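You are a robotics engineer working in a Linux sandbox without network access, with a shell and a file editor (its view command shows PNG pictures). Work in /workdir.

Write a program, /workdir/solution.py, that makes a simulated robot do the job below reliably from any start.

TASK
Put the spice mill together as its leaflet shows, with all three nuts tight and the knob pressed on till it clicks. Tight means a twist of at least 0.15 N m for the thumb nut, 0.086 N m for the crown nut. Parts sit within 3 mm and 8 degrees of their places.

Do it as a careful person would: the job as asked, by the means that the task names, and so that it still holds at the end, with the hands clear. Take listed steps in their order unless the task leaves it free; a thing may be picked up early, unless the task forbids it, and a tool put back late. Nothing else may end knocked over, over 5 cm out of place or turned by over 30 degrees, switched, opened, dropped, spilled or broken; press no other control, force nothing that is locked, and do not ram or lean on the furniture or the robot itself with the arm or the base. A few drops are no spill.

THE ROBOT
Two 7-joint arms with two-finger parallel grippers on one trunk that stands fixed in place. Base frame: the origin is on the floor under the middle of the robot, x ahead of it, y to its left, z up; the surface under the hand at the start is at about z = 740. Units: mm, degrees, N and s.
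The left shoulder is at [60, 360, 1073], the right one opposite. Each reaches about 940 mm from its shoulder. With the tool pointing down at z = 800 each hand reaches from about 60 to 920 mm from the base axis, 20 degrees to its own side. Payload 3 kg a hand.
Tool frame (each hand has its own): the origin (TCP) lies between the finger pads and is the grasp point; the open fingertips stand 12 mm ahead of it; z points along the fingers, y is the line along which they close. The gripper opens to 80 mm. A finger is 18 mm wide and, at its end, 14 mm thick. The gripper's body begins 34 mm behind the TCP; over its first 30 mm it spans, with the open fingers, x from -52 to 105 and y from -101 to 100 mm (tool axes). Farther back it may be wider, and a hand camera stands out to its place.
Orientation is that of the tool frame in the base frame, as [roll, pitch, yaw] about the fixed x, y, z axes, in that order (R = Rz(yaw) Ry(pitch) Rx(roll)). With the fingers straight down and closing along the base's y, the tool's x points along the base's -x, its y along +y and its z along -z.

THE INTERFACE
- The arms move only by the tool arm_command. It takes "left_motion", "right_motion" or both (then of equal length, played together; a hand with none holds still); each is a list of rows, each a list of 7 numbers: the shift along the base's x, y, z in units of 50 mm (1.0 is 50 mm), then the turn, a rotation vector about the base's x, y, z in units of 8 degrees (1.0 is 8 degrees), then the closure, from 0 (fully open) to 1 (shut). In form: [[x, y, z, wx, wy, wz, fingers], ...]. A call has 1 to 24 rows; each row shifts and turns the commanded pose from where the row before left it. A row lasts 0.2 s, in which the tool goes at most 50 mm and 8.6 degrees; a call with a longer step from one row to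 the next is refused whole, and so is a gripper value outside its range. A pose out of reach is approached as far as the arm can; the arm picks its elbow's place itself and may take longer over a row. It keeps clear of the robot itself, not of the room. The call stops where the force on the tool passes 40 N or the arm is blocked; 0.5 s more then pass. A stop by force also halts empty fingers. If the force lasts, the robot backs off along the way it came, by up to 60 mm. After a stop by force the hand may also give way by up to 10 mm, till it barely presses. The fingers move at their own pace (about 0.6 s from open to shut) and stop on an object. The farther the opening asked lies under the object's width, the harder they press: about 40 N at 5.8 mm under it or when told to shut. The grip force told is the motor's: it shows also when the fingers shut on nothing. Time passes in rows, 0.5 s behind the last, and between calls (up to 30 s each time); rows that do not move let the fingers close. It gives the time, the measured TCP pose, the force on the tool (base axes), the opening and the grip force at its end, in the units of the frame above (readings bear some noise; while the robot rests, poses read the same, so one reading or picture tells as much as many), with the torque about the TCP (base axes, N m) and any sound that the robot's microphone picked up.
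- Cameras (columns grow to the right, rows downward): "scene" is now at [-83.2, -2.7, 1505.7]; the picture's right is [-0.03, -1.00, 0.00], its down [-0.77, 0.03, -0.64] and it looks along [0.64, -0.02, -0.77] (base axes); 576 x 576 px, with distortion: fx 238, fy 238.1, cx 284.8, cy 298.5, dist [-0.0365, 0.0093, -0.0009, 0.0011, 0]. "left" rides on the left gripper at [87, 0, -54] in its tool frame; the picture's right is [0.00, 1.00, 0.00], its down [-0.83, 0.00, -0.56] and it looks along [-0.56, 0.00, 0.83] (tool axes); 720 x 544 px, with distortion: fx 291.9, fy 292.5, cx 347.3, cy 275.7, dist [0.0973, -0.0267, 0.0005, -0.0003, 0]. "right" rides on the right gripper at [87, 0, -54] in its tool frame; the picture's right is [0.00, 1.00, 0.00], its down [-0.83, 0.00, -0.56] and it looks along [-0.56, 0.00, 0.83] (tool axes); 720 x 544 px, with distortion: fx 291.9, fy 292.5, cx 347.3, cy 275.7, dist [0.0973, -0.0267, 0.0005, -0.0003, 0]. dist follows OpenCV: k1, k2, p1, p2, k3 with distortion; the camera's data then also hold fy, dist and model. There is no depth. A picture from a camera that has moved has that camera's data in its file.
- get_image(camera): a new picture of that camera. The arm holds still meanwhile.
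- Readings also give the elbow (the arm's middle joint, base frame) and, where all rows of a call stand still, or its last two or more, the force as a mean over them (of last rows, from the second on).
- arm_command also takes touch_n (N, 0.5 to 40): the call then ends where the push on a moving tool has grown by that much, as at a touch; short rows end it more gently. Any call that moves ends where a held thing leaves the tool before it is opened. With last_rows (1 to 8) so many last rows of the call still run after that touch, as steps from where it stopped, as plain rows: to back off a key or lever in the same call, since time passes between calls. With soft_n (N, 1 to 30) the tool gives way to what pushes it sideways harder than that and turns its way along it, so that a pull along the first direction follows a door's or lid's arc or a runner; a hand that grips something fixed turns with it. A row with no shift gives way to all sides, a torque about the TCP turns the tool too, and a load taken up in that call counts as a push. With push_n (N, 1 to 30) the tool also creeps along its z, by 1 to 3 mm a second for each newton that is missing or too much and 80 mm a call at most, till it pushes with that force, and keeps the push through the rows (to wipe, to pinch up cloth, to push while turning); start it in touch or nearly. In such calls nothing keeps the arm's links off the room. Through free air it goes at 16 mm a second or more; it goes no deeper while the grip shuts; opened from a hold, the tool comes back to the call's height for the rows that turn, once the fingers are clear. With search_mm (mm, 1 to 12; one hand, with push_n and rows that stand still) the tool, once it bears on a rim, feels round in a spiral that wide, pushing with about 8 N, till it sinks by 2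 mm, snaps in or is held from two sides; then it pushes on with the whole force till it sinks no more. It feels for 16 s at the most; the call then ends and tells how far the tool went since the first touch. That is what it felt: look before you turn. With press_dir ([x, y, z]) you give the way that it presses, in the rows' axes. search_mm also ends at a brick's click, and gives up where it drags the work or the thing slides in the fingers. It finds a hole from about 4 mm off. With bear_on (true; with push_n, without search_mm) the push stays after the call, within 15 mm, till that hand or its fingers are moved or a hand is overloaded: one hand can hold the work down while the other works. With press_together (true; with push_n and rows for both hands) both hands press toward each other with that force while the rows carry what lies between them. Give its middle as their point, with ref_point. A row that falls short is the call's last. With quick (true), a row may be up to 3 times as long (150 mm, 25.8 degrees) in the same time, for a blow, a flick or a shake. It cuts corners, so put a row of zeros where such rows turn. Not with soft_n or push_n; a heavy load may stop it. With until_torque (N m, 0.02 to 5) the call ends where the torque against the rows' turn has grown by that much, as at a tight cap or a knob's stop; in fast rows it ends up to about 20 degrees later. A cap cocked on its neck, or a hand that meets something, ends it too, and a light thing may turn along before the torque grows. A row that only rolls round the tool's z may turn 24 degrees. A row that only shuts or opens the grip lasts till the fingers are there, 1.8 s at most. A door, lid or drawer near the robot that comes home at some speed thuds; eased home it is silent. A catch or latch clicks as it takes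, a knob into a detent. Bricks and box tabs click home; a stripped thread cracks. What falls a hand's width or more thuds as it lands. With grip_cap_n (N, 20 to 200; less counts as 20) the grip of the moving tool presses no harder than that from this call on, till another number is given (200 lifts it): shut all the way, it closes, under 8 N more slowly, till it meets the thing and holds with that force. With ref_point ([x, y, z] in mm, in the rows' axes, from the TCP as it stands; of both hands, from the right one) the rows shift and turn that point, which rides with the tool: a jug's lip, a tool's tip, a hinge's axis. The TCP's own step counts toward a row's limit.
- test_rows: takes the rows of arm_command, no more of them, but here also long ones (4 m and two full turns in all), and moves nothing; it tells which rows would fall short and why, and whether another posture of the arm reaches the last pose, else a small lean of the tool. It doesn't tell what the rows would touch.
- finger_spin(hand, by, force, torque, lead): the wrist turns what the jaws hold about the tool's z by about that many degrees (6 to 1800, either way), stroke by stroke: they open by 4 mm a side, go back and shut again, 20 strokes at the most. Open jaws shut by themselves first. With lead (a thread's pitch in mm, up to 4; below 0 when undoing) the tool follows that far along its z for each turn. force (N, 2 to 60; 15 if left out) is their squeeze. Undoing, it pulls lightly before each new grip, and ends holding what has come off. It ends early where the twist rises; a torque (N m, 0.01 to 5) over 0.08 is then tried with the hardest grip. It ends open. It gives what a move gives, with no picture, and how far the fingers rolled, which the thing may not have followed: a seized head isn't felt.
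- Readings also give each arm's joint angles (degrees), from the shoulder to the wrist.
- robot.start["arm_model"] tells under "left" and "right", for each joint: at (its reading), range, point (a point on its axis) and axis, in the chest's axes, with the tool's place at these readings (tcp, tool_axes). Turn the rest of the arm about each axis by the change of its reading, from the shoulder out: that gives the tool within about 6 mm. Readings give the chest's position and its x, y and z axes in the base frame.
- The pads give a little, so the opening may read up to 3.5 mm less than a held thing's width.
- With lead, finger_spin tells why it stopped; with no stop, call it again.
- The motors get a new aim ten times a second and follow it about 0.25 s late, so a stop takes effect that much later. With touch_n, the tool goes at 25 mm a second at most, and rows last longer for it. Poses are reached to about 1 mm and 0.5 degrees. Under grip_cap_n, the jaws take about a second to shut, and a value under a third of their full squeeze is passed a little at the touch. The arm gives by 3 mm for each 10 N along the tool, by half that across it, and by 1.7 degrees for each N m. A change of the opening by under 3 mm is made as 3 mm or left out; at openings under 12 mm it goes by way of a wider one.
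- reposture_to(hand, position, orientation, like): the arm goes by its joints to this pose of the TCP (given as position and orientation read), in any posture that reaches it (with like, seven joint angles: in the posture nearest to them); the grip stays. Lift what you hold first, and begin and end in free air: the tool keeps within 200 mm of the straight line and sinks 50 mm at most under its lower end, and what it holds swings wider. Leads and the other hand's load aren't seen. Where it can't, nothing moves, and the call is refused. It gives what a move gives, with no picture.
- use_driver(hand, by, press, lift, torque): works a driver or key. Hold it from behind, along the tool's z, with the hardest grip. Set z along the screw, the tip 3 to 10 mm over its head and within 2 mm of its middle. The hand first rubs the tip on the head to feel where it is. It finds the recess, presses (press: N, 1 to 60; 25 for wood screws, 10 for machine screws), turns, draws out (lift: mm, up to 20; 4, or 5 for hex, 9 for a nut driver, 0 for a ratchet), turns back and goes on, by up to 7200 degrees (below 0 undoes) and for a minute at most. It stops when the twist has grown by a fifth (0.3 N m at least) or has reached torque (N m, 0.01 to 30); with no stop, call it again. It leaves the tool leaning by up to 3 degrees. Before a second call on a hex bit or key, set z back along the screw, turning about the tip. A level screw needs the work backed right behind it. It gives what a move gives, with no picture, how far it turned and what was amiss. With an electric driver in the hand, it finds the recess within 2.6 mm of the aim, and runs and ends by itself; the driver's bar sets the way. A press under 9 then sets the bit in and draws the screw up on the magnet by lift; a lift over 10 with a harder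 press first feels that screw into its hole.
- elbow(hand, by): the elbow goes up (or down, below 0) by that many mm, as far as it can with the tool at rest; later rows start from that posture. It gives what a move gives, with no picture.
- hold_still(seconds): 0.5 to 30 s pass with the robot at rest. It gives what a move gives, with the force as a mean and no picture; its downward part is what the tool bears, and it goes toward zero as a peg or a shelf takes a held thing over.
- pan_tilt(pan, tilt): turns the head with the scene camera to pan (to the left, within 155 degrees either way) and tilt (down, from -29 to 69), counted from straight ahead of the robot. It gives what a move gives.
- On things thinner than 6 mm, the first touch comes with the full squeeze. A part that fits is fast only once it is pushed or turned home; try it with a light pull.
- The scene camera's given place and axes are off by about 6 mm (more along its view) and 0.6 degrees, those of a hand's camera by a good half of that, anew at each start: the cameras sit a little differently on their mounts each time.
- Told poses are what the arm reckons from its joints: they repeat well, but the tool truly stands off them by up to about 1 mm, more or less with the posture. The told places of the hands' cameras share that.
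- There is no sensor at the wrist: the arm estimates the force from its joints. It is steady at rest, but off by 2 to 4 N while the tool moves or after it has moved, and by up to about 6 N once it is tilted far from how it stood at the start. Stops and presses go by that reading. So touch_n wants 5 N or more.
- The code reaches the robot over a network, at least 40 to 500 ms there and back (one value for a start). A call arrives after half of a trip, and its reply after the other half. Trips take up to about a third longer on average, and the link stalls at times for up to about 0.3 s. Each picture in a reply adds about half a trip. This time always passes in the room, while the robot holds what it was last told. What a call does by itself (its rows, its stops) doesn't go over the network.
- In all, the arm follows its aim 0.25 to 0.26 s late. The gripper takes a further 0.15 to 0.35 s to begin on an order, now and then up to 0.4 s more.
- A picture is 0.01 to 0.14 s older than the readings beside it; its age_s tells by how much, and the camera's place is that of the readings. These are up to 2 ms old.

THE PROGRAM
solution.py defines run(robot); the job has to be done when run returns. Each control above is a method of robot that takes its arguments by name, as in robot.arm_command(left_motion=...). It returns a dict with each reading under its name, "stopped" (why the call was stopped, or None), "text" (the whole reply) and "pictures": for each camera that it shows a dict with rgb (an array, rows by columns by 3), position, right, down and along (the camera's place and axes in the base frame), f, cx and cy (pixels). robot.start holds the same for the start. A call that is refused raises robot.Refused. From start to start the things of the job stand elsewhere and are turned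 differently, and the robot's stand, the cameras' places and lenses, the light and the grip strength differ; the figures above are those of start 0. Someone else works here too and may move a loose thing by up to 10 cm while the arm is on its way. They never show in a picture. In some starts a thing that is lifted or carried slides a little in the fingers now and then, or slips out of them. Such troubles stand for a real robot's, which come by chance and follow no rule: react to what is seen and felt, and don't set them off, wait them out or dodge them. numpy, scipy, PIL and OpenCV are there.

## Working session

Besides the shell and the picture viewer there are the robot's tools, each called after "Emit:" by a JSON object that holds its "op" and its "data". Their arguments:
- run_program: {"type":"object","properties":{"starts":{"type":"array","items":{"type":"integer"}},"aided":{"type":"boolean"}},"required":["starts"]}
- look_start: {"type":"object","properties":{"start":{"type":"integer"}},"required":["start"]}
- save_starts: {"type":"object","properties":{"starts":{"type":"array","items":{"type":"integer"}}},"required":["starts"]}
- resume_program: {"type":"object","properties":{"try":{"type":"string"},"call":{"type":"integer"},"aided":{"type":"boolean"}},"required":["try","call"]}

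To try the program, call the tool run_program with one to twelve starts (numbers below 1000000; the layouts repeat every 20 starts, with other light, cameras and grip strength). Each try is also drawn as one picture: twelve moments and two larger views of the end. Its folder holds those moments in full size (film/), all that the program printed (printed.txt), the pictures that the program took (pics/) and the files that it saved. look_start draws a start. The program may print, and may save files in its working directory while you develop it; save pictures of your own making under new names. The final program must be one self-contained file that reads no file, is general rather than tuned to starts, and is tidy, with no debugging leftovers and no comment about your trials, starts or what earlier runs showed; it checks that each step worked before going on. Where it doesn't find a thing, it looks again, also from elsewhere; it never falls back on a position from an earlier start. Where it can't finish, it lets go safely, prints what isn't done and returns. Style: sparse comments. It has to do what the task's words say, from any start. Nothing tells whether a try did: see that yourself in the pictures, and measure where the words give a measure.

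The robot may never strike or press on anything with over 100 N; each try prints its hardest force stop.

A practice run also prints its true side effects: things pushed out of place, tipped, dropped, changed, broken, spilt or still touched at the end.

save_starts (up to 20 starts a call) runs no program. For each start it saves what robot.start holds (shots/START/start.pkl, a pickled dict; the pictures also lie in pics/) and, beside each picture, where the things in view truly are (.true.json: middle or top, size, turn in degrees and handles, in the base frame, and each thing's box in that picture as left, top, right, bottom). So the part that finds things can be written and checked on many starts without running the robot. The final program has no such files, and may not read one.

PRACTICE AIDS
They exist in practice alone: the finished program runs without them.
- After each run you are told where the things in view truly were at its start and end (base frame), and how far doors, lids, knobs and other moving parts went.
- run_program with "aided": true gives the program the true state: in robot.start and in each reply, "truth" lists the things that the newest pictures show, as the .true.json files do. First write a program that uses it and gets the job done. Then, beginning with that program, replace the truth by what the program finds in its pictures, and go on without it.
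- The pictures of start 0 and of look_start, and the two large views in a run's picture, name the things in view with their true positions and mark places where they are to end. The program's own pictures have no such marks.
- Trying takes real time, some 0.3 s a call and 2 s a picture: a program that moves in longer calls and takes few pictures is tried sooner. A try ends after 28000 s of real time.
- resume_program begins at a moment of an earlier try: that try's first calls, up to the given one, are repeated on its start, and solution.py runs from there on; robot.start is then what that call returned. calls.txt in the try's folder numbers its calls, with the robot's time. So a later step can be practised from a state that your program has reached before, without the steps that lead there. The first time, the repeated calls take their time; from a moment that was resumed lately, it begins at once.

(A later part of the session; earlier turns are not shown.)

```bash
cd /workdir && ls && wc -l src/*.py && cat build.sh && cat ed.py && cat src/a_shapes.py
```

```text
__pycache__
build.sh
ed.py
f1.py
f2.py
f3.py
fitlib.py
geo.py
k.py
layouts.py
lg.sh
lib.py
meas.py
mont.py
p_box.pkl
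p_r.pkl
pics
runs
shots
slides.py
slot.py
solution.py
src
start0
sv.py
sv10.py
sv11.py
sv2.py
sv3.py
sv4.py
sv5.py
sv6.py
sv7.py
sv8.py
sv9.py
t1.py
t2.py
t3.py
t4.py
t5.py
tab.py
   296 src/a_shapes.py
   204 src/b_vision.py
   145 src/c_arm.py
   117 src/d_bench.py
    35 src/dev.py
   149 src/e_chart.py
    11 src/ex1.py
    16 src/ex10.py
    41 src/ex11.py
    40 src/ex12.py
    28 src/ex13.py
    16 src/ex14.py
    26 src/ex2.py
    24 src/ex3.py
    18 src/ex4.py
    17 src/ex5.py
    38 src/ex6.py
    20 src/ex7.py
    17 src/ex8.py
    11 src/ex9.py
    38 src/ex_base.py
    54 src/exlib.py
   147 src/f_survey.py
   230 src/g_hands.py
   148 src/h_box.py
   409 src/j_steps.py
     1 src/o1.py
  2296 total
#!/bin/bash
cd /workdir; cat src/[a-z]_*.py ${1:+src/dev.py} "$@" > solution.py; python3 -m py_compile solution.py
def edit(p, *pairs):
    p='/workdir/src/'+p; s=open(p).read()
    for a,b in pairs:
        assert s.count(a)>=1,(p,a)
        s=s.replace(a,b)
    open(p,'w').write(s)
def between(p,a,b,new):
    p='/workdir/src/'+p; s=open(p).read(); i=s.index(a); j=s.index(b,i) if b else len(s)
    open(p,'w').write(s[:i]+new+s[j:])
"""Assembles the spice mill in the order of its leaflet. Units: mm, degrees, N."""
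import collections
import functools
import heapq
import itertools

import cv2
import numpy as np
from scipy.ndimage import distance_transform_edt
from scipy.spatial.transform import Rotation

TABLE = 740.0
UP = np.array([0.0, 0.0, 1.0])


class Failed(Exception):
    """A step did not work."""


class Undone(Failed):
    """The step before has to be done again."""


# ---------------------------------------------------------------- poses

def frame(position=(0, 0, 0), rotation=None):
    pose = np.eye(4)
    pose[:3, 3] = position
    if rotation is not None:
        pose[:3, :3] = rotation
    return pose


def shift(x=0.0, y=0.0, z=0.0):
    return frame((x, y, z))


def turn(x=0.0, y=0.0, z=0.0):
    return frame(rotation=Rotation.from_rotvec([x, y, z], degrees=True).as_matrix())


def standing(x, y, yaw=0.0, height=0.0):
    return shift(x, y, TABLE + height) @ turn(z=yaw)


def inverse(pose):
    return frame(-pose[:3, :3].T @ pose[:3, 3], pose[:3, :3].T)


def apply(pose, points):
    return np.asarray(points, float) @ pose[:3, :3].T + pose[:3, 3]


def spot(pose):
    return pose[:3, 3].copy()


def bearing(vector):
    return float(np.degrees(np.arctan2(vector[1], vector[0])))


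def yaw_of(pose):
    return bearing(pose[:3, 0])


def facing(tool):
    return bearing(tool[:3, 1]) - 90


def tilt_of(pose):
    return float(np.degrees(np.arccos(np.clip(pose[2, 2], -1, 1))))


def heading(angle):
    return np.array([np.cos(np.radians(angle)), np.sin(np.radians(angle)), 0.0])


def wrap(angle, period=360.0):
    return (angle + period / 2) % period - period / 2


def norm(vector):
    return float(np.linalg.norm(vector))


def apart(a, b):
    return norm(a[:2, 3] - b[:2, 3])


def rotation_between(a, b):
    return Rotation.from_matrix(b[:3, :3] @ a[:3, :3].T).as_rotvec(degrees=True)


def raised(pose, by):
    return shift(z=by) @ pose


def rolled(pose, by):
    return frame(spot(pose)) @ turn(z=by) @ frame(rotation=pose[:3, :3])


def halfway(a, b):
    return frame((spot(a) + spot(b)) / 2) @ turn(*rotation_between(a, b) / 2) @ frame(rotation=a[:3, :3])


def lean_of(tool):
    return 180 - tilt_of(tool)


def tool_at(position, yaw, pitch=0.0):
    """The camera looks toward yaw; a positive pitch swings the fingers that way too."""
    return frame(position) @ turn(z=yaw) @ turn(y=180 - pitch)


# ---------------------------------------------------------------- shapes

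class Block:
    def __init__(self, x0, x1, y0, y1, z0, z1):
        self.low, self.high = np.sort([[x0, y0, z0], [x1, y1, z1]], axis=0).astype(float)

    def distance(self, points):
        out = np.maximum(self.low - points, points - self.high)
        return np.linalg.norm(np.maximum(out, 0), axis=-1) + np.minimum(out.max(-1), 0)

    def skin(self, step):
        lines = [np.linspace(a, b, int(np.ceil((b - a) / step)) + 1) for a, b in zip(self.low, self.high)]
        points = np.stack(np.meshgrid(*lines), -1).reshape(-1, 3)
        return points[self.distance(points) > -0.01]


class Round:
    def __init__(self, z0, z1, r0, r1=None, at=(0, 0), outline=False):
        self.z0, self.z1, self.r0, self.r1 = z0, z1, r0, r0 if r1 is None else r1
        self.at, self.outline = np.array(at, float), outline

    def distance(self, points):
        z = points[..., 2]
        radial = np.linalg.norm(points[..., :2] - self.at, axis=-1) - np.interp(z, [self.z0, self.z1], [self.r0, self.r1])
        axial = np.maximum(self.z0 - z, z - self.z1)
        return np.hypot(np.maximum(radial, 0), np.maximum(axial, 0)) + np.minimum(np.maximum(radial, axial), 0)

    def skin(self, step):
        shares = np.linspace(0, 1, int(np.ceil((self.z1 - self.z0) / step)) + 1)
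        rings = [(self.r0 + (self.r1 - self.r0) * s, self.z0 + (self.z1 - self.z0) * s) for s in shares]
        return np.vstack([circle(r, z, max(6, int(6.3 * r / step)), self.at)[:, :3] for r, z in rings])

    def silhouette(self, eye):
        away = eye[:2] - self.at
        slope = (self.r1 - self.r0) / (self.z1 - self.z0)
        cosine = (self.r0 + slope * (eye[2] - self.z0)) / max(norm(away), 1e-6)
        if abs(cosine) > 0.95:
            return []
        sides = [heading(bearing(away) + s * np.degrees(np.arccos(cosine)))[:2] for s in (1, -1)]
        count = int(np.clip((self.z1 - self.z0) / 1.5, 3, 14))
        return [line([*(self.at + u * self.r0), self.z0], [*(self.at + u * self.r1), self.z1], count) for u in sides]


def line(a, b, count=10):
    """Edge samples, each a point and its tangent."""
    a, b = np.array(a, float), np.array(b, float)
    shares = (np.arange(count)[:, None] + 0.75) / (count + 0.5)
    return np.hstack([a + (b - a) * shares, np.tile((b - a) / norm(b - a), (count, 1))])


def circle(radius, z, count=32, at=(0, 0)):
    a = np.linspace(0, 2 * np.pi, count, endpoint=False)
    return np.column_stack([at[0] + radius * np.cos(a), at[1] + radius * np.sin(a), z + 0 * a, -np.sin(a), np.cos(a), 0 * a])


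def chain(corners, z, step):
    return np.vstack([line([*a, z], [*b, z], max(3, int(norm(np.subtract(a, b)) / step)))
                      for a, b in zip(corners, corners[1:])])


def rectangle(x0, x1, y0, y1, z, step):
    return chain([(x0, y0), (x1, y0), (x1, y1), (x0, y1), (x0, y0)], z, step)


def both_ends(edges):
    return np.vstack([edges, edges * [-1, -1, 1, -1, -1, 1]])


class Shape:
    """Solids for hiding and collisions, edges for fitting; period is its symmetry about z (0: round)."""

    def __init__(self, solids, edges=(), voids=(), period=0):
        self.solids, self.voids, self.period = solids, voids, period
        self.edges = np.vstack(edges) if len(edges) else np.zeros((0, 6))
        self.skin = np.vstack([s.skin(8) for s in solids])
        self.low, self.high = self.skin.min(0), self.skin.max(0)
        self.middle, self.height = (self.low + self.high) / 2, self.high[2]
        self.radius = np.linalg.norm(self.skin[:, :2], axis=1).max()

    def distance(self, points):
        distance = np.min([s.distance(points) for s in self.solids], axis=0)
        for void in self.voids:
            distance = np.maximum(distance, -void.distance(points))
        return distance

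    def contour(self, eye):
        sides = [e for s in self.solids if isinstance(s, Round) and s.outline for e in s.silhouette(eye)]
        return np.vstack([self.edges] + sides)


def bored(height, radius, bore, extra=()):
    return Shape([Round(0, height, radius, outline=height > 10)],
                 [circle(radius - 0.15, height, 36), circle(bore, height, 24), *extra], [Round(-1, height + 1, bore)])


LID = 78.0
BUSH = 64.0
TIP = 152.0
STUDS = ((58.3, -58.3), (-58.3, 58.3))
CRANK_THROW = 72.0

SHAPES = {
    'box': Shape(
        [Block(-85, 85, -85, 85, 0, 8), Block(-69, 69, -69, 69, 8, 70), Block(-76, 76, -76, 76, 70, LID)]
        + [Round(LID, 96, 3, at=s, outline=True) for s in STUDS],
        [rectangle(-76, 76, -76, 76, LID, 6), rectangle(-85, 85, -85, 85, 8, 14),
         both_ends(chain([(-23.1, 4.2), (-23.1, 23.1), (23.1, 23.1), (23.1, 4.2)], LID, 3)),
         both_ends(chain([(23.1, 4.2), (29.2, 4.2), (29.2, -4.2), (23.1, -4.2)], LID, 2)),
         circle(7.5, BUSH, 20), circle(4.5, BUSH, 14)],
        [Block(-23.1, 23.1, -23.1, 23.1, 70, 80), Block(-29.2, 29.2, -4.2, 4.2, 70, 80),
         Block(-17, 17, -17, 17, 60, 72), Block(-30.3, 30.3, -70, 36, 9, 48)], period=180),
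    'drawer': Shape(
        [Block(-29, 29, 0, 100, 0, 35), Block(-32, 32, -8, 0, 0, 39.5), Block(-9, 9, -29, -8, 10, 28)],
        [chain([(29, 2), (29, 100), (-29, 100), (-29, 2)], 35, 4), rectangle(-25, 25, 4, 96, 35, 5),
         chain([(32, 0), (32, -8), (-32, -8), (-32, 0)], 39.5, 3)],
        [Block(-25, 25, 4, 96, 4, 40)], period=360),
    'drawer knob': Shape([Round(0, 8, 3, outline=True), Round(8, 18, 9, outline=True)], [circle(9, 8, 24), circle(9, 18, 24)]),
    'block': Shape([Block(-30, 30, -30, 30, 0, 22)], [rectangle(-30, 30, -30, 30, 22, 4)], period=90),
    'spindle': Shape(
        [Round(0, 16, 4.2, outline=True), Round(16, 18, 7.5), Round(18, 84, 4.5, outline=True),
         Block(-3.2, 3.2, -3.2, 3.2, 84, 92), Round(92, 103, 2.9, outline=True)],
        [circle(7.5, 18, 24)], period=90),
    'square': Shape(
        [Block(-3.2, 3.2, -3.2, 3.2, 85, 92), Round(92, 103, 2.9, outline=True)],
        [rectangle(-3.2, 3.2, -3.2, 3.2, 92, 0.8)]
        + [line((x, y, 85.5), (x, y, 92), 7) for x in (-3.2, 3.2) for y in (-3.2, 3.2)], period=90),
    'cone': Shape([Round(0, 6, 14.9), Round(6, 20, 14.9, 11.5, outline=True)],
                  [circle(11.5, 20, 36), circle(4.75, 20, 24), circle(14.9, 0, 20)], [Round(-1, 21, 4.75)]),
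    'ring': Shape(
        [Round(0, 16, 22.3), Block(-28.1, 28.1, -3.55, 3.55, 0, 8)],
        [circle(22.2, 16, 44), circle(16.65, 16, 36),
         both_ends(chain([(22.5, 3.55), (28.1, 3.55), (28.1, -3.55), (22.5, -3.55)], 7.8, 1.2))],
        [Round(-1, 17, 16.65)], period=180),
    'spacer': bored(20, 8, 4.7),
    'hopper': Shape(
        [Round(0, 3, 34), Round(3, 34, 26, 43.6), Block(-93.4, 93.4, -10.9, 10.9, 0, 3.4),
         Block(-40, 40, -6, 6, 30, 36), Round(30, 42, 10.5)],
        [circle(43.6, 34.2, 44), circle(40.5, 34.2, 36), circle(10.5, 41.8, 24), circle(4.85, 41.8, 20),
         both_ends(chain([(46, 10.9), (93.4, 10.9), (93.4, -10.9), (46, -10.9)], 3.4, 3.5)),
         both_ends(circle(3.9, 3.4, 12, (82.5, 0))),
         both_ends(line((13, 6, 36), (38, 6, 36), 7)), both_ends(line((13, -6, 36), (38, -6, 36), 7))],
        [Round(3, 34.1, 23, 40.5)], period=180),
    'thumb nut': Shape([Round(0, 4, 6), Round(4, 14, 12.2, outline=True)], [circle(12.1, 14, 36), circle(2.8, 14, 20)]),
    'washer': bored(5, 11, 4.7),
    'collar': bored(8, 18.8, 4.75),
    'crank': Shape(
        [Block(-10, 82, -9, 9, 0, 8), Round(8, 20, 3, at=(CRANK_THROW, 0), outline=True)],
        [rectangle(-10, 82, -9, 9, 7.8, 2.5), rectangle(-3.5, 3.5, -3.5, 3.5, 8, 1.4)], period=360),
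    'crown nut': Shape([Round(0, 12, 11.4, outline=True), Round(12, 16, 10.5, 8.5), Round(16, 19, 8.5, 3)],
                       [circle(11.3, 12, 40), circle(11.4, 0, 24)]),
    'knob': Shape(
        [Round(0, 13, 9.3, outline=True), Round(13, 18, 9.3, 13, outline=True),
         Round(18, 29, 13, outline=True), Round(29, 34, 13, 7.6, outline=True)],
        [circle(9.2, 0, 20), circle(3, 0, 10), circle(9.3, 13, 16), circle(13, 29, 20), circle(7.6, 34, 16)]),
}


WRIST = Shape([Round(-70, -35, 45, 75), Round(-35, 70, 75)])
FAR = 30.0


def gap(a, pose_a, b, pose_b):
    """The distance between two shapes, counted up to FAR."""
    least = FAR
    for one, other, relative in ((a, b, inverse(pose_b) @ pose_a), (b, a, inverse(pose_a) @ pose_b)):
        points = apply(relative, one.skin)
        points = points[((points > other.low - FAR) & (points < other.high + FAR)).all(1)]
        if len(points):
            least = min(least, float(other.distance(points).min()))
    return least


@functools.lru_cache(None)
def hand_shape(width):
    """The gripper in its tool frame: z runs along the fingers."""
    w = width / 2
    fingers = [b for s in (1, -1) for b in (
        Block(-9, 9, s * w, s * (w + 14), -5, 12), Block(-9.5, 9.5, s * (w + 9), s * (w + 21), -15, -5),
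        Block(-10.5, 10.5, s * (w + 12), s * (w + 27), -34, -15))]
    return Shape(fingers + [
        Block(-21, 21, -101, 101, -105, -34), Block(-53, -21, -17, 17, -82, -43), Block(21, 75, -6, 6, -97, -70),
        Block(73, 110, -16, 16, -84, -47), Round(-250, -105, 47)])
```

```bash
cd /workdir && cat src/b_vision.py && cat src/c_arm.py
```

```text
# ---------------------------------------------------------------- fitting shapes to pictures

MARCH = np.concatenate([[1.0, 1.8, 2.8, 4.0], np.arange(6.0, 130.0, 3.0)])


class View:
    """One picture of a hand's camera; hiders are (shape, pose) that stand in the way."""

    def __init__(self, picture, arm):
        self.picture, self.arm, self.tool = picture, arm, arm.pose
        self.hand = [(hand_shape(round(arm.width)), self.tool)]
        self.hiders = []
        self.told = frame(picture['position'], np.column_stack([picture['right'], picture['down'], picture['along']]))
        self.pose = self.told @ arm.mount
        self.size = np.array(picture['rgb'].shape[1::-1])
        self.image = cv2.GaussianBlur(np.log(picture['rgb'].astype(np.float32) + 25), (0, 0), 0.7)
        self.floor = 0.025 + 2 * float(np.median(np.linalg.norm(np.diff(self.image[::4], axis=1), axis=2)))
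        self.tensors = {}

    def pixels(self, points):
        p = (points - self.pose[:3, 3]) @ self.pose[:3, :3]
        depth = np.maximum(p[..., 2], 1.0)
        x, y = np.clip(p[..., 0] / depth, -1.7, 1.7), np.clip(p[..., 1] / depth, -1.4, 1.4)
        k1, k2, p1, p2, k3 = self.picture['dist']
        r2 = x * x + y * y
        r = np.minimum(r2, 2.6)
        radial = 1 + r * (k1 + r * (k2 + r * k3))
        u = self.picture['f'] * (x * radial + 2 * p1 * x * y + p2 * (r2 + 2 * x * x)) + self.picture['cx']
        v = self.picture['fy'] * (y * radial + p1 * (r2 + 2 * y * y) + 2 * p2 * x * y) + self.picture['cy']
        return np.stack([u, v], -1)

    def within(self, pixels):
        return ((pixels > 4) & (pixels < self.size - 5)).all(-1)

    def sample(self, pixels, image=None):
        image = self.image if image is None else image
        flat = pixels.reshape(-1, 2).astype(np.float32)
        if not len(flat):
            return np.zeros((*pixels.shape[:-1], image.shape[2]), np.float32)
        padded = np.resize(flat, (-(-len(flat) // 512) * 512, 2)).reshape(-1, 512, 2)
        values = cv2.remap(image, padded, None, cv2.INTER_LINEAR, borderMode=cv2.BORDER_REPLICATE)
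        return values.reshape(-1, image.shape[2])[:len(flat)].reshape(*pixels.shape[:-1], image.shape[2])

    def scale(self, point):
        """Millimetres per pixel at a point."""
        return max(float((point - spot(self.pose)) @ self.pose[:3, 2]), 30.0) / self.picture['f']

    def wood(self):
        """The table's colour in this picture."""
        points = np.stack(np.meshgrid(np.arange(350, 800, 8), np.arange(-380, 300, 8), [TABLE]), -1).reshape(-1, 3)
        pixels = self.pixels(points)
        pixels = pixels[self.within(pixels)]
        colours = self.sample(pixels[self.mask()[tuple(pixels.astype(int).T[::-1])] > 0])
        return np.median(colours if len(colours) else self.image.reshape(-1, 3), axis=0)

    def tint(self, colours):
        return (colours - self.wood) @ np.float32([[1, -0.5, 1 / 3], [0, 1, 1 / 3], [-1, -0.5, 1 / 3]])

    def mask(self):
        """1 at the pixels that neither the hand nor a hider covers."""
        mask = np.pad(np.ones(self.size[::-1] - 24, np.uint8), 12)
        for shape, pose in self.hand + self.hiders:
            for solid in shape.solids:
                points = apply(pose, solid.skin(12))
                points = points[(points - spot(self.pose)) @ self.pose[:3, 2] > 15]
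                if len(points) > 2:
                    hull = cv2.convexHull(self.pixels(points).astype(np.int32))
                    cv2.fillConvexPoly(mask, hull, 0)
                    cv2.polylines(mask, [hull], True, 0, int(np.clip(8 / self.scale(points.mean(0)), 4, 30)))
        return mask

    def sees(self, points, own=None):
        eye = spot(self.pose)
        rays = eye - points
        length = np.linalg.norm(rays, axis=1, keepdims=True)
        rays = rays / length
        seen = self.within(self.pixels(points))
        if own is not None:
            shape, pose = own
            seen &= shape.distance(apply(inverse(pose), points[:, None] + MARCH[:, None] * rays[:, None])).min(1) > -0.45
        shares = np.linspace(0, 1, 40)[:, None]
        for shape, pose in self.hand + self.hiders:
            local, local_eye = apply(inverse(pose), points), apply(inverse(pose), eye)
            way = (local_eye - local) / length
            ends = (np.stack([shape.low - 1, shape.high + 1])[:, None] - local) / np.where(way == 0, 1e-9, way)
            near = np.maximum(ends.min(0).max(1), 1.5)
            far = np.minimum(ends.max(0).min(1), length[:, 0] - 32)
            hit = seen & (far > near)
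            if hit.any():
                steps = near[hit, None, None] + shares * (far - near)[hit, None, None]
                seen[hit] = shape.distance(local[hit, None] + steps * way[hit, None]).min(1) > 0.3
        return seen

    def edges(self, shape, pose):
        """The shape's edge samples that show in this picture, in the shape's frame."""
        edges = shape.contour(apply(inverse(pose), spot(self.pose)))
        return edges[self.sees(apply(pose, edges[:, :3]), (shape, pose))]

    def normals(self, points, tangents):
        pixels = self.pixels(points)
        along = self.pixels(points + 0.1 * tangents) - pixels
        along /= np.linalg.norm(along, axis=-1, keepdims=True) + 1e-9
        return pixels, np.stack([-along[..., 1], along[..., 0]], -1)

    def strength(self, pixels, normals, blur):
        """From 0 to 1: how clearly an edge with these normals runs through these pixels."""
        if blur not in self.tensors:
            gx, gy = (cv2.Sobel(self.image, cv2.CV_32F, *order, scale=0.125) for order in ((1, 0), (0, 1)))
            tensor = np.dstack([(gx * gx).sum(2), (gx * gy).sum(2), (gy * gy).sum(2)])
            self.tensors[blur] = cv2.GaussianBlur(tensor, (0, 0), blur)
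        xx, xy, yy = np.moveaxis(self.sample(pixels, self.tensors[blur]), -1, 0)
        across = xx * normals[..., 0] ** 2 + 2 * xy * normals[..., 0] * normals[..., 1] + yy * normals[..., 1] ** 2
        across, along = np.sqrt(np.maximum(across, 0)), np.sqrt(np.maximum(xx + yy - across, 0))
        return np.maximum(across - along, 0) / (across + 2 * self.floor) * self.within(pixels)

    def snap(self, pixels, normals, reach):
        """The offset along each normal to the nearest clear edge, and a weight for it."""
        offsets = np.arange(-reach - 1, reach + 1.01, 0.5)
        along = normals[:, None, ::-1] * [1, -1]
        track = pixels[:, None] + offsets[:, None] * normals[:, None]
        profile = sum(self.sample(track + k * along) for k in (-1, 0, 1)) / 3
        slope, offsets = np.linalg.norm(profile[:, 2:] - profile[:, :-2], axis=2), offsets[1:-1]
        peak = (slope[:, 1:-1] >= slope[:, :-2]) & (slope[:, 1:-1] >= slope[:, 2:])
        best = np.argmax(peak * slope[:, 1:-1] * np.exp(-0.5 * (offsets[1:-1] / (0.7 * reach)) ** 2), 1)
        rows = np.arange(len(best))
        a, b, c = (slope[rows, best + k] for k in range(3))
        found = offsets[best + 1] + 0.5 * np.clip(0.5 * (a - c) / (a - 2 * b + c - 1e-9), -1, 1)
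        return found, peak[rows, best] * np.clip((b - 0.5 * self.floor) / (1.5 * self.floor), 0, 1)


def rate(views, shape, pose, moves, blur):
    """The edge score of the shape after each of the moves, which are poses in its own frame."""
    total, count = np.zeros(len(moves)), 0
    poses = pose @ np.asarray(moves)
    for view in views:
        edges = view.edges(shape, pose)
        if len(edges) < 8:
            continue
        points = edges[:, :3] @ poses[:, :3, :3].transpose(0, 2, 1) + poses[:, None, :3, 3]
        tangents = edges[:, 3:] @ poses[:, :3, :3].transpose(0, 2, 1)
        total += view.strength(*view.normals(points, tangents), blur).sum(1)
        count += len(edges)
    return total / max(count, 40)


def sweep(views, shape, pose, reach, step, yaws=(0,), axes=np.eye(3)[:2]):
    """The best pose on a grid along two axes and over the yaws, with its score."""
    offsets = np.arange(-np.floor(reach / step), np.floor(reach / step) + 1) * step
    grid = np.array([a * axes[0] + b * axes[1] for a in offsets for b in offsets if np.hypot(a, b) <= reach + step / 2])
    blur = round(float(np.clip(0.5 * step / min(v.scale(spot(pose)) for v in views), 0.6, 4)) * 2) / 2
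    best = (-1.0, pose)
    for yaw in yaws:
        pivot = apply(pose, shape.middle)
        start = frame(pivot) @ turn(z=yaw) @ frame(-pivot) @ pose
        moves = np.tile(np.eye(4), (len(grid), 1, 1))
        moves[:, :3, 3] = grid @ start[:3, :3]
        scores = rate(views, shape, start, moves, blur)
        if scores.max() > best[0]:
            best = (float(scores.max()), start @ moves[scores.argmax()])
    return best[1], best[0]


UPRIGHT = (20, 20, 0.7, 0.01, 0.01, 20)


def refine(views, shape, pose, spread, axes=np.eye(3), pivot=(0, 0, 0), reaches=(3, 2, 1.5, 1.5), mount=False):
    """Fits the pose to the edges. spread holds the prior's three shifts and turns along axes; with mount, the
    camera's seat is fitted too. Returns the pose and the share of the edge samples that found their edge."""
    weight = 1 / np.square([*spread] + ([3, 3, 3, 0.4, 0.4, 0.4] if mount else []))
    total, support = np.zeros(len(weight)), 0.0
    for reach in reaches:
        centre = apply(pose, pivot)
        rows, gaps, trust = [], [], []
        for view in views:
            edges = view.edges(shape, pose)
            if not len(edges):
                continue
            points = apply(pose, edges[:, :3])
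            pixels, normals = view.normals(points, edges[:, 3:] @ pose[:3, :3].T)
            found, clear = view.snap(pixels, normals, reach)
            pull = np.column_stack([((view.pixels(points + 0.1 * e) - pixels) * normals).sum(1) * 10 for e in np.eye(3)])
            row = [pull @ axes, np.radians(np.cross(points - centre, pull)) @ axes]
            if mount:
                row += [-pull @ view.pose[:3, :3], -np.radians(np.cross(points - spot(view.pose), pull)) @ view.pose[:3, :3]]
            rows.append(np.hstack(row))
            gaps.append(found)
            trust.append(clear)
        if sum(map(len, rows)) < 12:
            return pose, 0.0
        rows, gaps, trust = np.vstack(rows), np.concatenate(gaps), np.concatenate(trust)
        step = np.zeros(len(weight))
        for _ in range(6):
            w = trust / (1 + ((gaps - rows @ step) / (reach / 3)) ** 2)
            step = np.linalg.solve(rows.T @ (rows * w[:, None]) + np.diag(weight), rows.T @ (w * gaps) - weight * total)
        total += step
        support = float((trust * (abs(gaps - rows @ step) < 0.9)).sum() / max(len(trust), 30))
        pose = frame(centre + axes @ step[:3]) @ turn(*(axes @ step[3:6])) @ frame(-centre) @ pose
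        if mount:
            for view in views:
                view.pose = view.pose @ frame(step[6:9]) @ turn(*step[9:])
    return pose, support


# ---------------------------------------------------------------- one arm

SHOULDERS = {'left': np.array([60.0, 360.0, 1073.0]), 'right': np.array([60.0, -360.0, 1073.0])}
OPEN = 80.0


class Arm:
    def __init__(self, robot, side):
        self.robot, self.side = robot, side
        self.sign = 1 if side == 'left' else -1
        self.shoulder = SHOULDERS[side]
        self.reading = robot.start
        self.aim = self.pose
        self.opening = OPEN
        self.mount = np.eye(4)
        self.stopped = None
        self.other = None
        self.load = self.grasp = self.hold = self.sight = self.origin = None
        self.parked = False

    @property
    def pose(self):
        rotation = Rotation.from_euler('xyz', self.reading[self.side + '_orientation'], degrees=True)
        return frame(self.reading[self.side + '_position'], rotation.as_matrix())

    @property
    def force(self):
        return np.array(self.reading[self.side + '_contact_force'], float)

    @property
    def torque(self):
        return np.array(self.reading[self.side + '_ft_torque'], float)

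    @property
    def width(self):
        return float(self.reading[self.side + '_grip_width'])

    def wrist_angle(self, pose):
        """The turn of the last joint, about; it ranges from -209 to 119."""
        wrist = spot(pose) - 150 * pose[:3, 2]
        return wrap(self.sign * (facing(pose) - bearing(wrist - self.shoulder)) + 45) - 45

    def wrist(self, pose):
        along = pose[:3, 2]
        flange = spot(pose) - 207 * along
        inward = self.shoulder - flange
        inward -= (inward @ along) * along
        return flange + 88 * inward / norm(inward)

    def reaches(self, pose, margin=8.0, roll=0.0):
        stretch = norm(self.wrist(pose) - self.shoulder)
        return 260 < stretch < 712 - margin and abs(self.wrist_angle(pose) + 45) + roll < 160 - min(margin, 8)

    def strain(self, pose):
        """How awkward the pose is: a twisted wrist, a stretched arm, fingers that point back at the robot."""
        backward = max(-pose[:3, 2] @ heading(bearing(spot(pose) - self.shoulder)), 0)
        return abs(self.wrist_angle(pose) + 30) / 40 + norm(self.wrist(pose) - self.shoulder) / 150 + 12 * backward

    def rows(self, start, poses):
        steps = [[*((spot(b) - spot(a)) / 50), *(rotation_between(a, b) / 8)] for a, b in zip([start] + poses, poses)]
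        return [[0.0 if abs(v) < 1e-6 else float(v) for v in step] + [1 - self.opening / OPEN] for step in steps]

    def call(self, name, **arguments):
        self.reading = self.other.reading = getattr(self.robot, name)(**arguments)
        self.stopped = self.reading['stopped']
        if self.stopped:
            self.other.aim = self.other.pose

    def play(self, poses, opening=None, **options):
        """Runs through the poses, a row each. Returns whether it got to the end."""
        if opening is not None:
            self.opening = float(np.clip(opening, 0, OPEN))
        for first in range(0, len(poses), 24):
            batch = poses[first:first + 24]
            self.call('arm_command', **{self.side + '_motion': self.rows(self.aim, batch)}, **options)
            self.aim, self.parked = batch[-1], False
            short = self.side + ' hand out of reach' in self.reading['text']
            if self.stopped or short or 'push_n' in options or 'soft_n' in options:
                self.aim = self.pose
            if self.stopped or short:
                return False
        return True

    def way(self, start, goal, step=45.0):
        """Poses from start to goal in a straight line, the wrist turning the way that its joint allows."""
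        yaws = [facing(start), facing(goal)]
        swing = wrap(bearing(spot(goal) - self.shoulder) - bearing(spot(start) - self.shoulder))
        about = self.sign * (self.wrist_angle(goal) - self.wrist_angle(start)) + swing
        yaw = about + wrap(yaws[1] - yaws[0] - about)
        leans = [turn(z=-y) @ frame(rotation=p[:3, :3]) for y, p in zip(yaws, (start, goal))]
        lean = rotation_between(*leans)
        travel = spot(goal) - spot(start)
        count = int(max(1, np.ceil(norm(travel) / step), np.ceil((abs(yaw) + norm(lean)) / 8.2)))
        return [frame(spot(start) + travel * s) @ turn(z=yaws[0] + yaw * s) @ turn(*(lean * s)) @ leans[0]
                for s in np.arange(1, count + 1) / count]

    def move(self, *goals, step=45.0, opening=None, **options):
        poses, start = [], self.aim
        for goal in goals:
            poses += self.way(start, goal, step)
            start = goal
        return self.play(poses, opening, **options)

    def slide(self, offset, **options):
        return self.move(frame(offset) @ self.aim, **options)

    def settle(self, goal, within=0.25, tries=5):
        """Works off what joint friction leaves of the way to goal, sideways and in the turn."""
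        for _ in range(tries):
            gap, twist = spot(goal) - spot(self.pose), rotation_between(self.pose, goal)
            if norm(gap[:2]) < within and abs(gap[2]) < 0.8 and norm(twist) < 0.4:
                break
            twist = np.clip(twist, -2, 2) * (0.7 if norm(twist) > 0.25 else 0)
            aim = frame(spot(self.aim) + 0.8 * np.clip(gap, -3, 3)) @ turn(*twist) @ frame(rotation=self.aim[:3, :3])
            self.play([aim, aim])

    def grip(self, opening, **options):
        self.play([self.aim], opening, **options)
        for _ in range(3):
            width = self.width
            self.play([self.aim])
            if abs(self.width - width) < 0.3:
                break
        return self.width

    def check_grip(self):
        if self.width < self.grasp.span / 2:
            raise Failed('the %s has left the fingers' % self.load.name)

    def rolls(self, start, by):
        return [rolled(start, by * share) for share in np.linspace(0, 1, int(abs(by) / 22) + 2)[1:]]

    def regrip(self, opening, drop, roll, cap):
        """Opens, sinks, rolls back and shuts again."""
        poses = [self.aim, raised(self.aim, -drop)]
        poses += self.rolls(poses[-1], roll)
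        self.opening = opening
        rows = self.rows(self.aim, poses) + [[0.0] * 6 + [1.0]]
        self.call('arm_command', **{self.side + '_motion': rows}, grip_cap_n=cap)
        self.aim, self.opening = self.pose if self.stopped else poses[-1], 0.0

    def view(self):
        return View(self.robot.get_image(camera=self.side)['pictures'][self.side], self)
```

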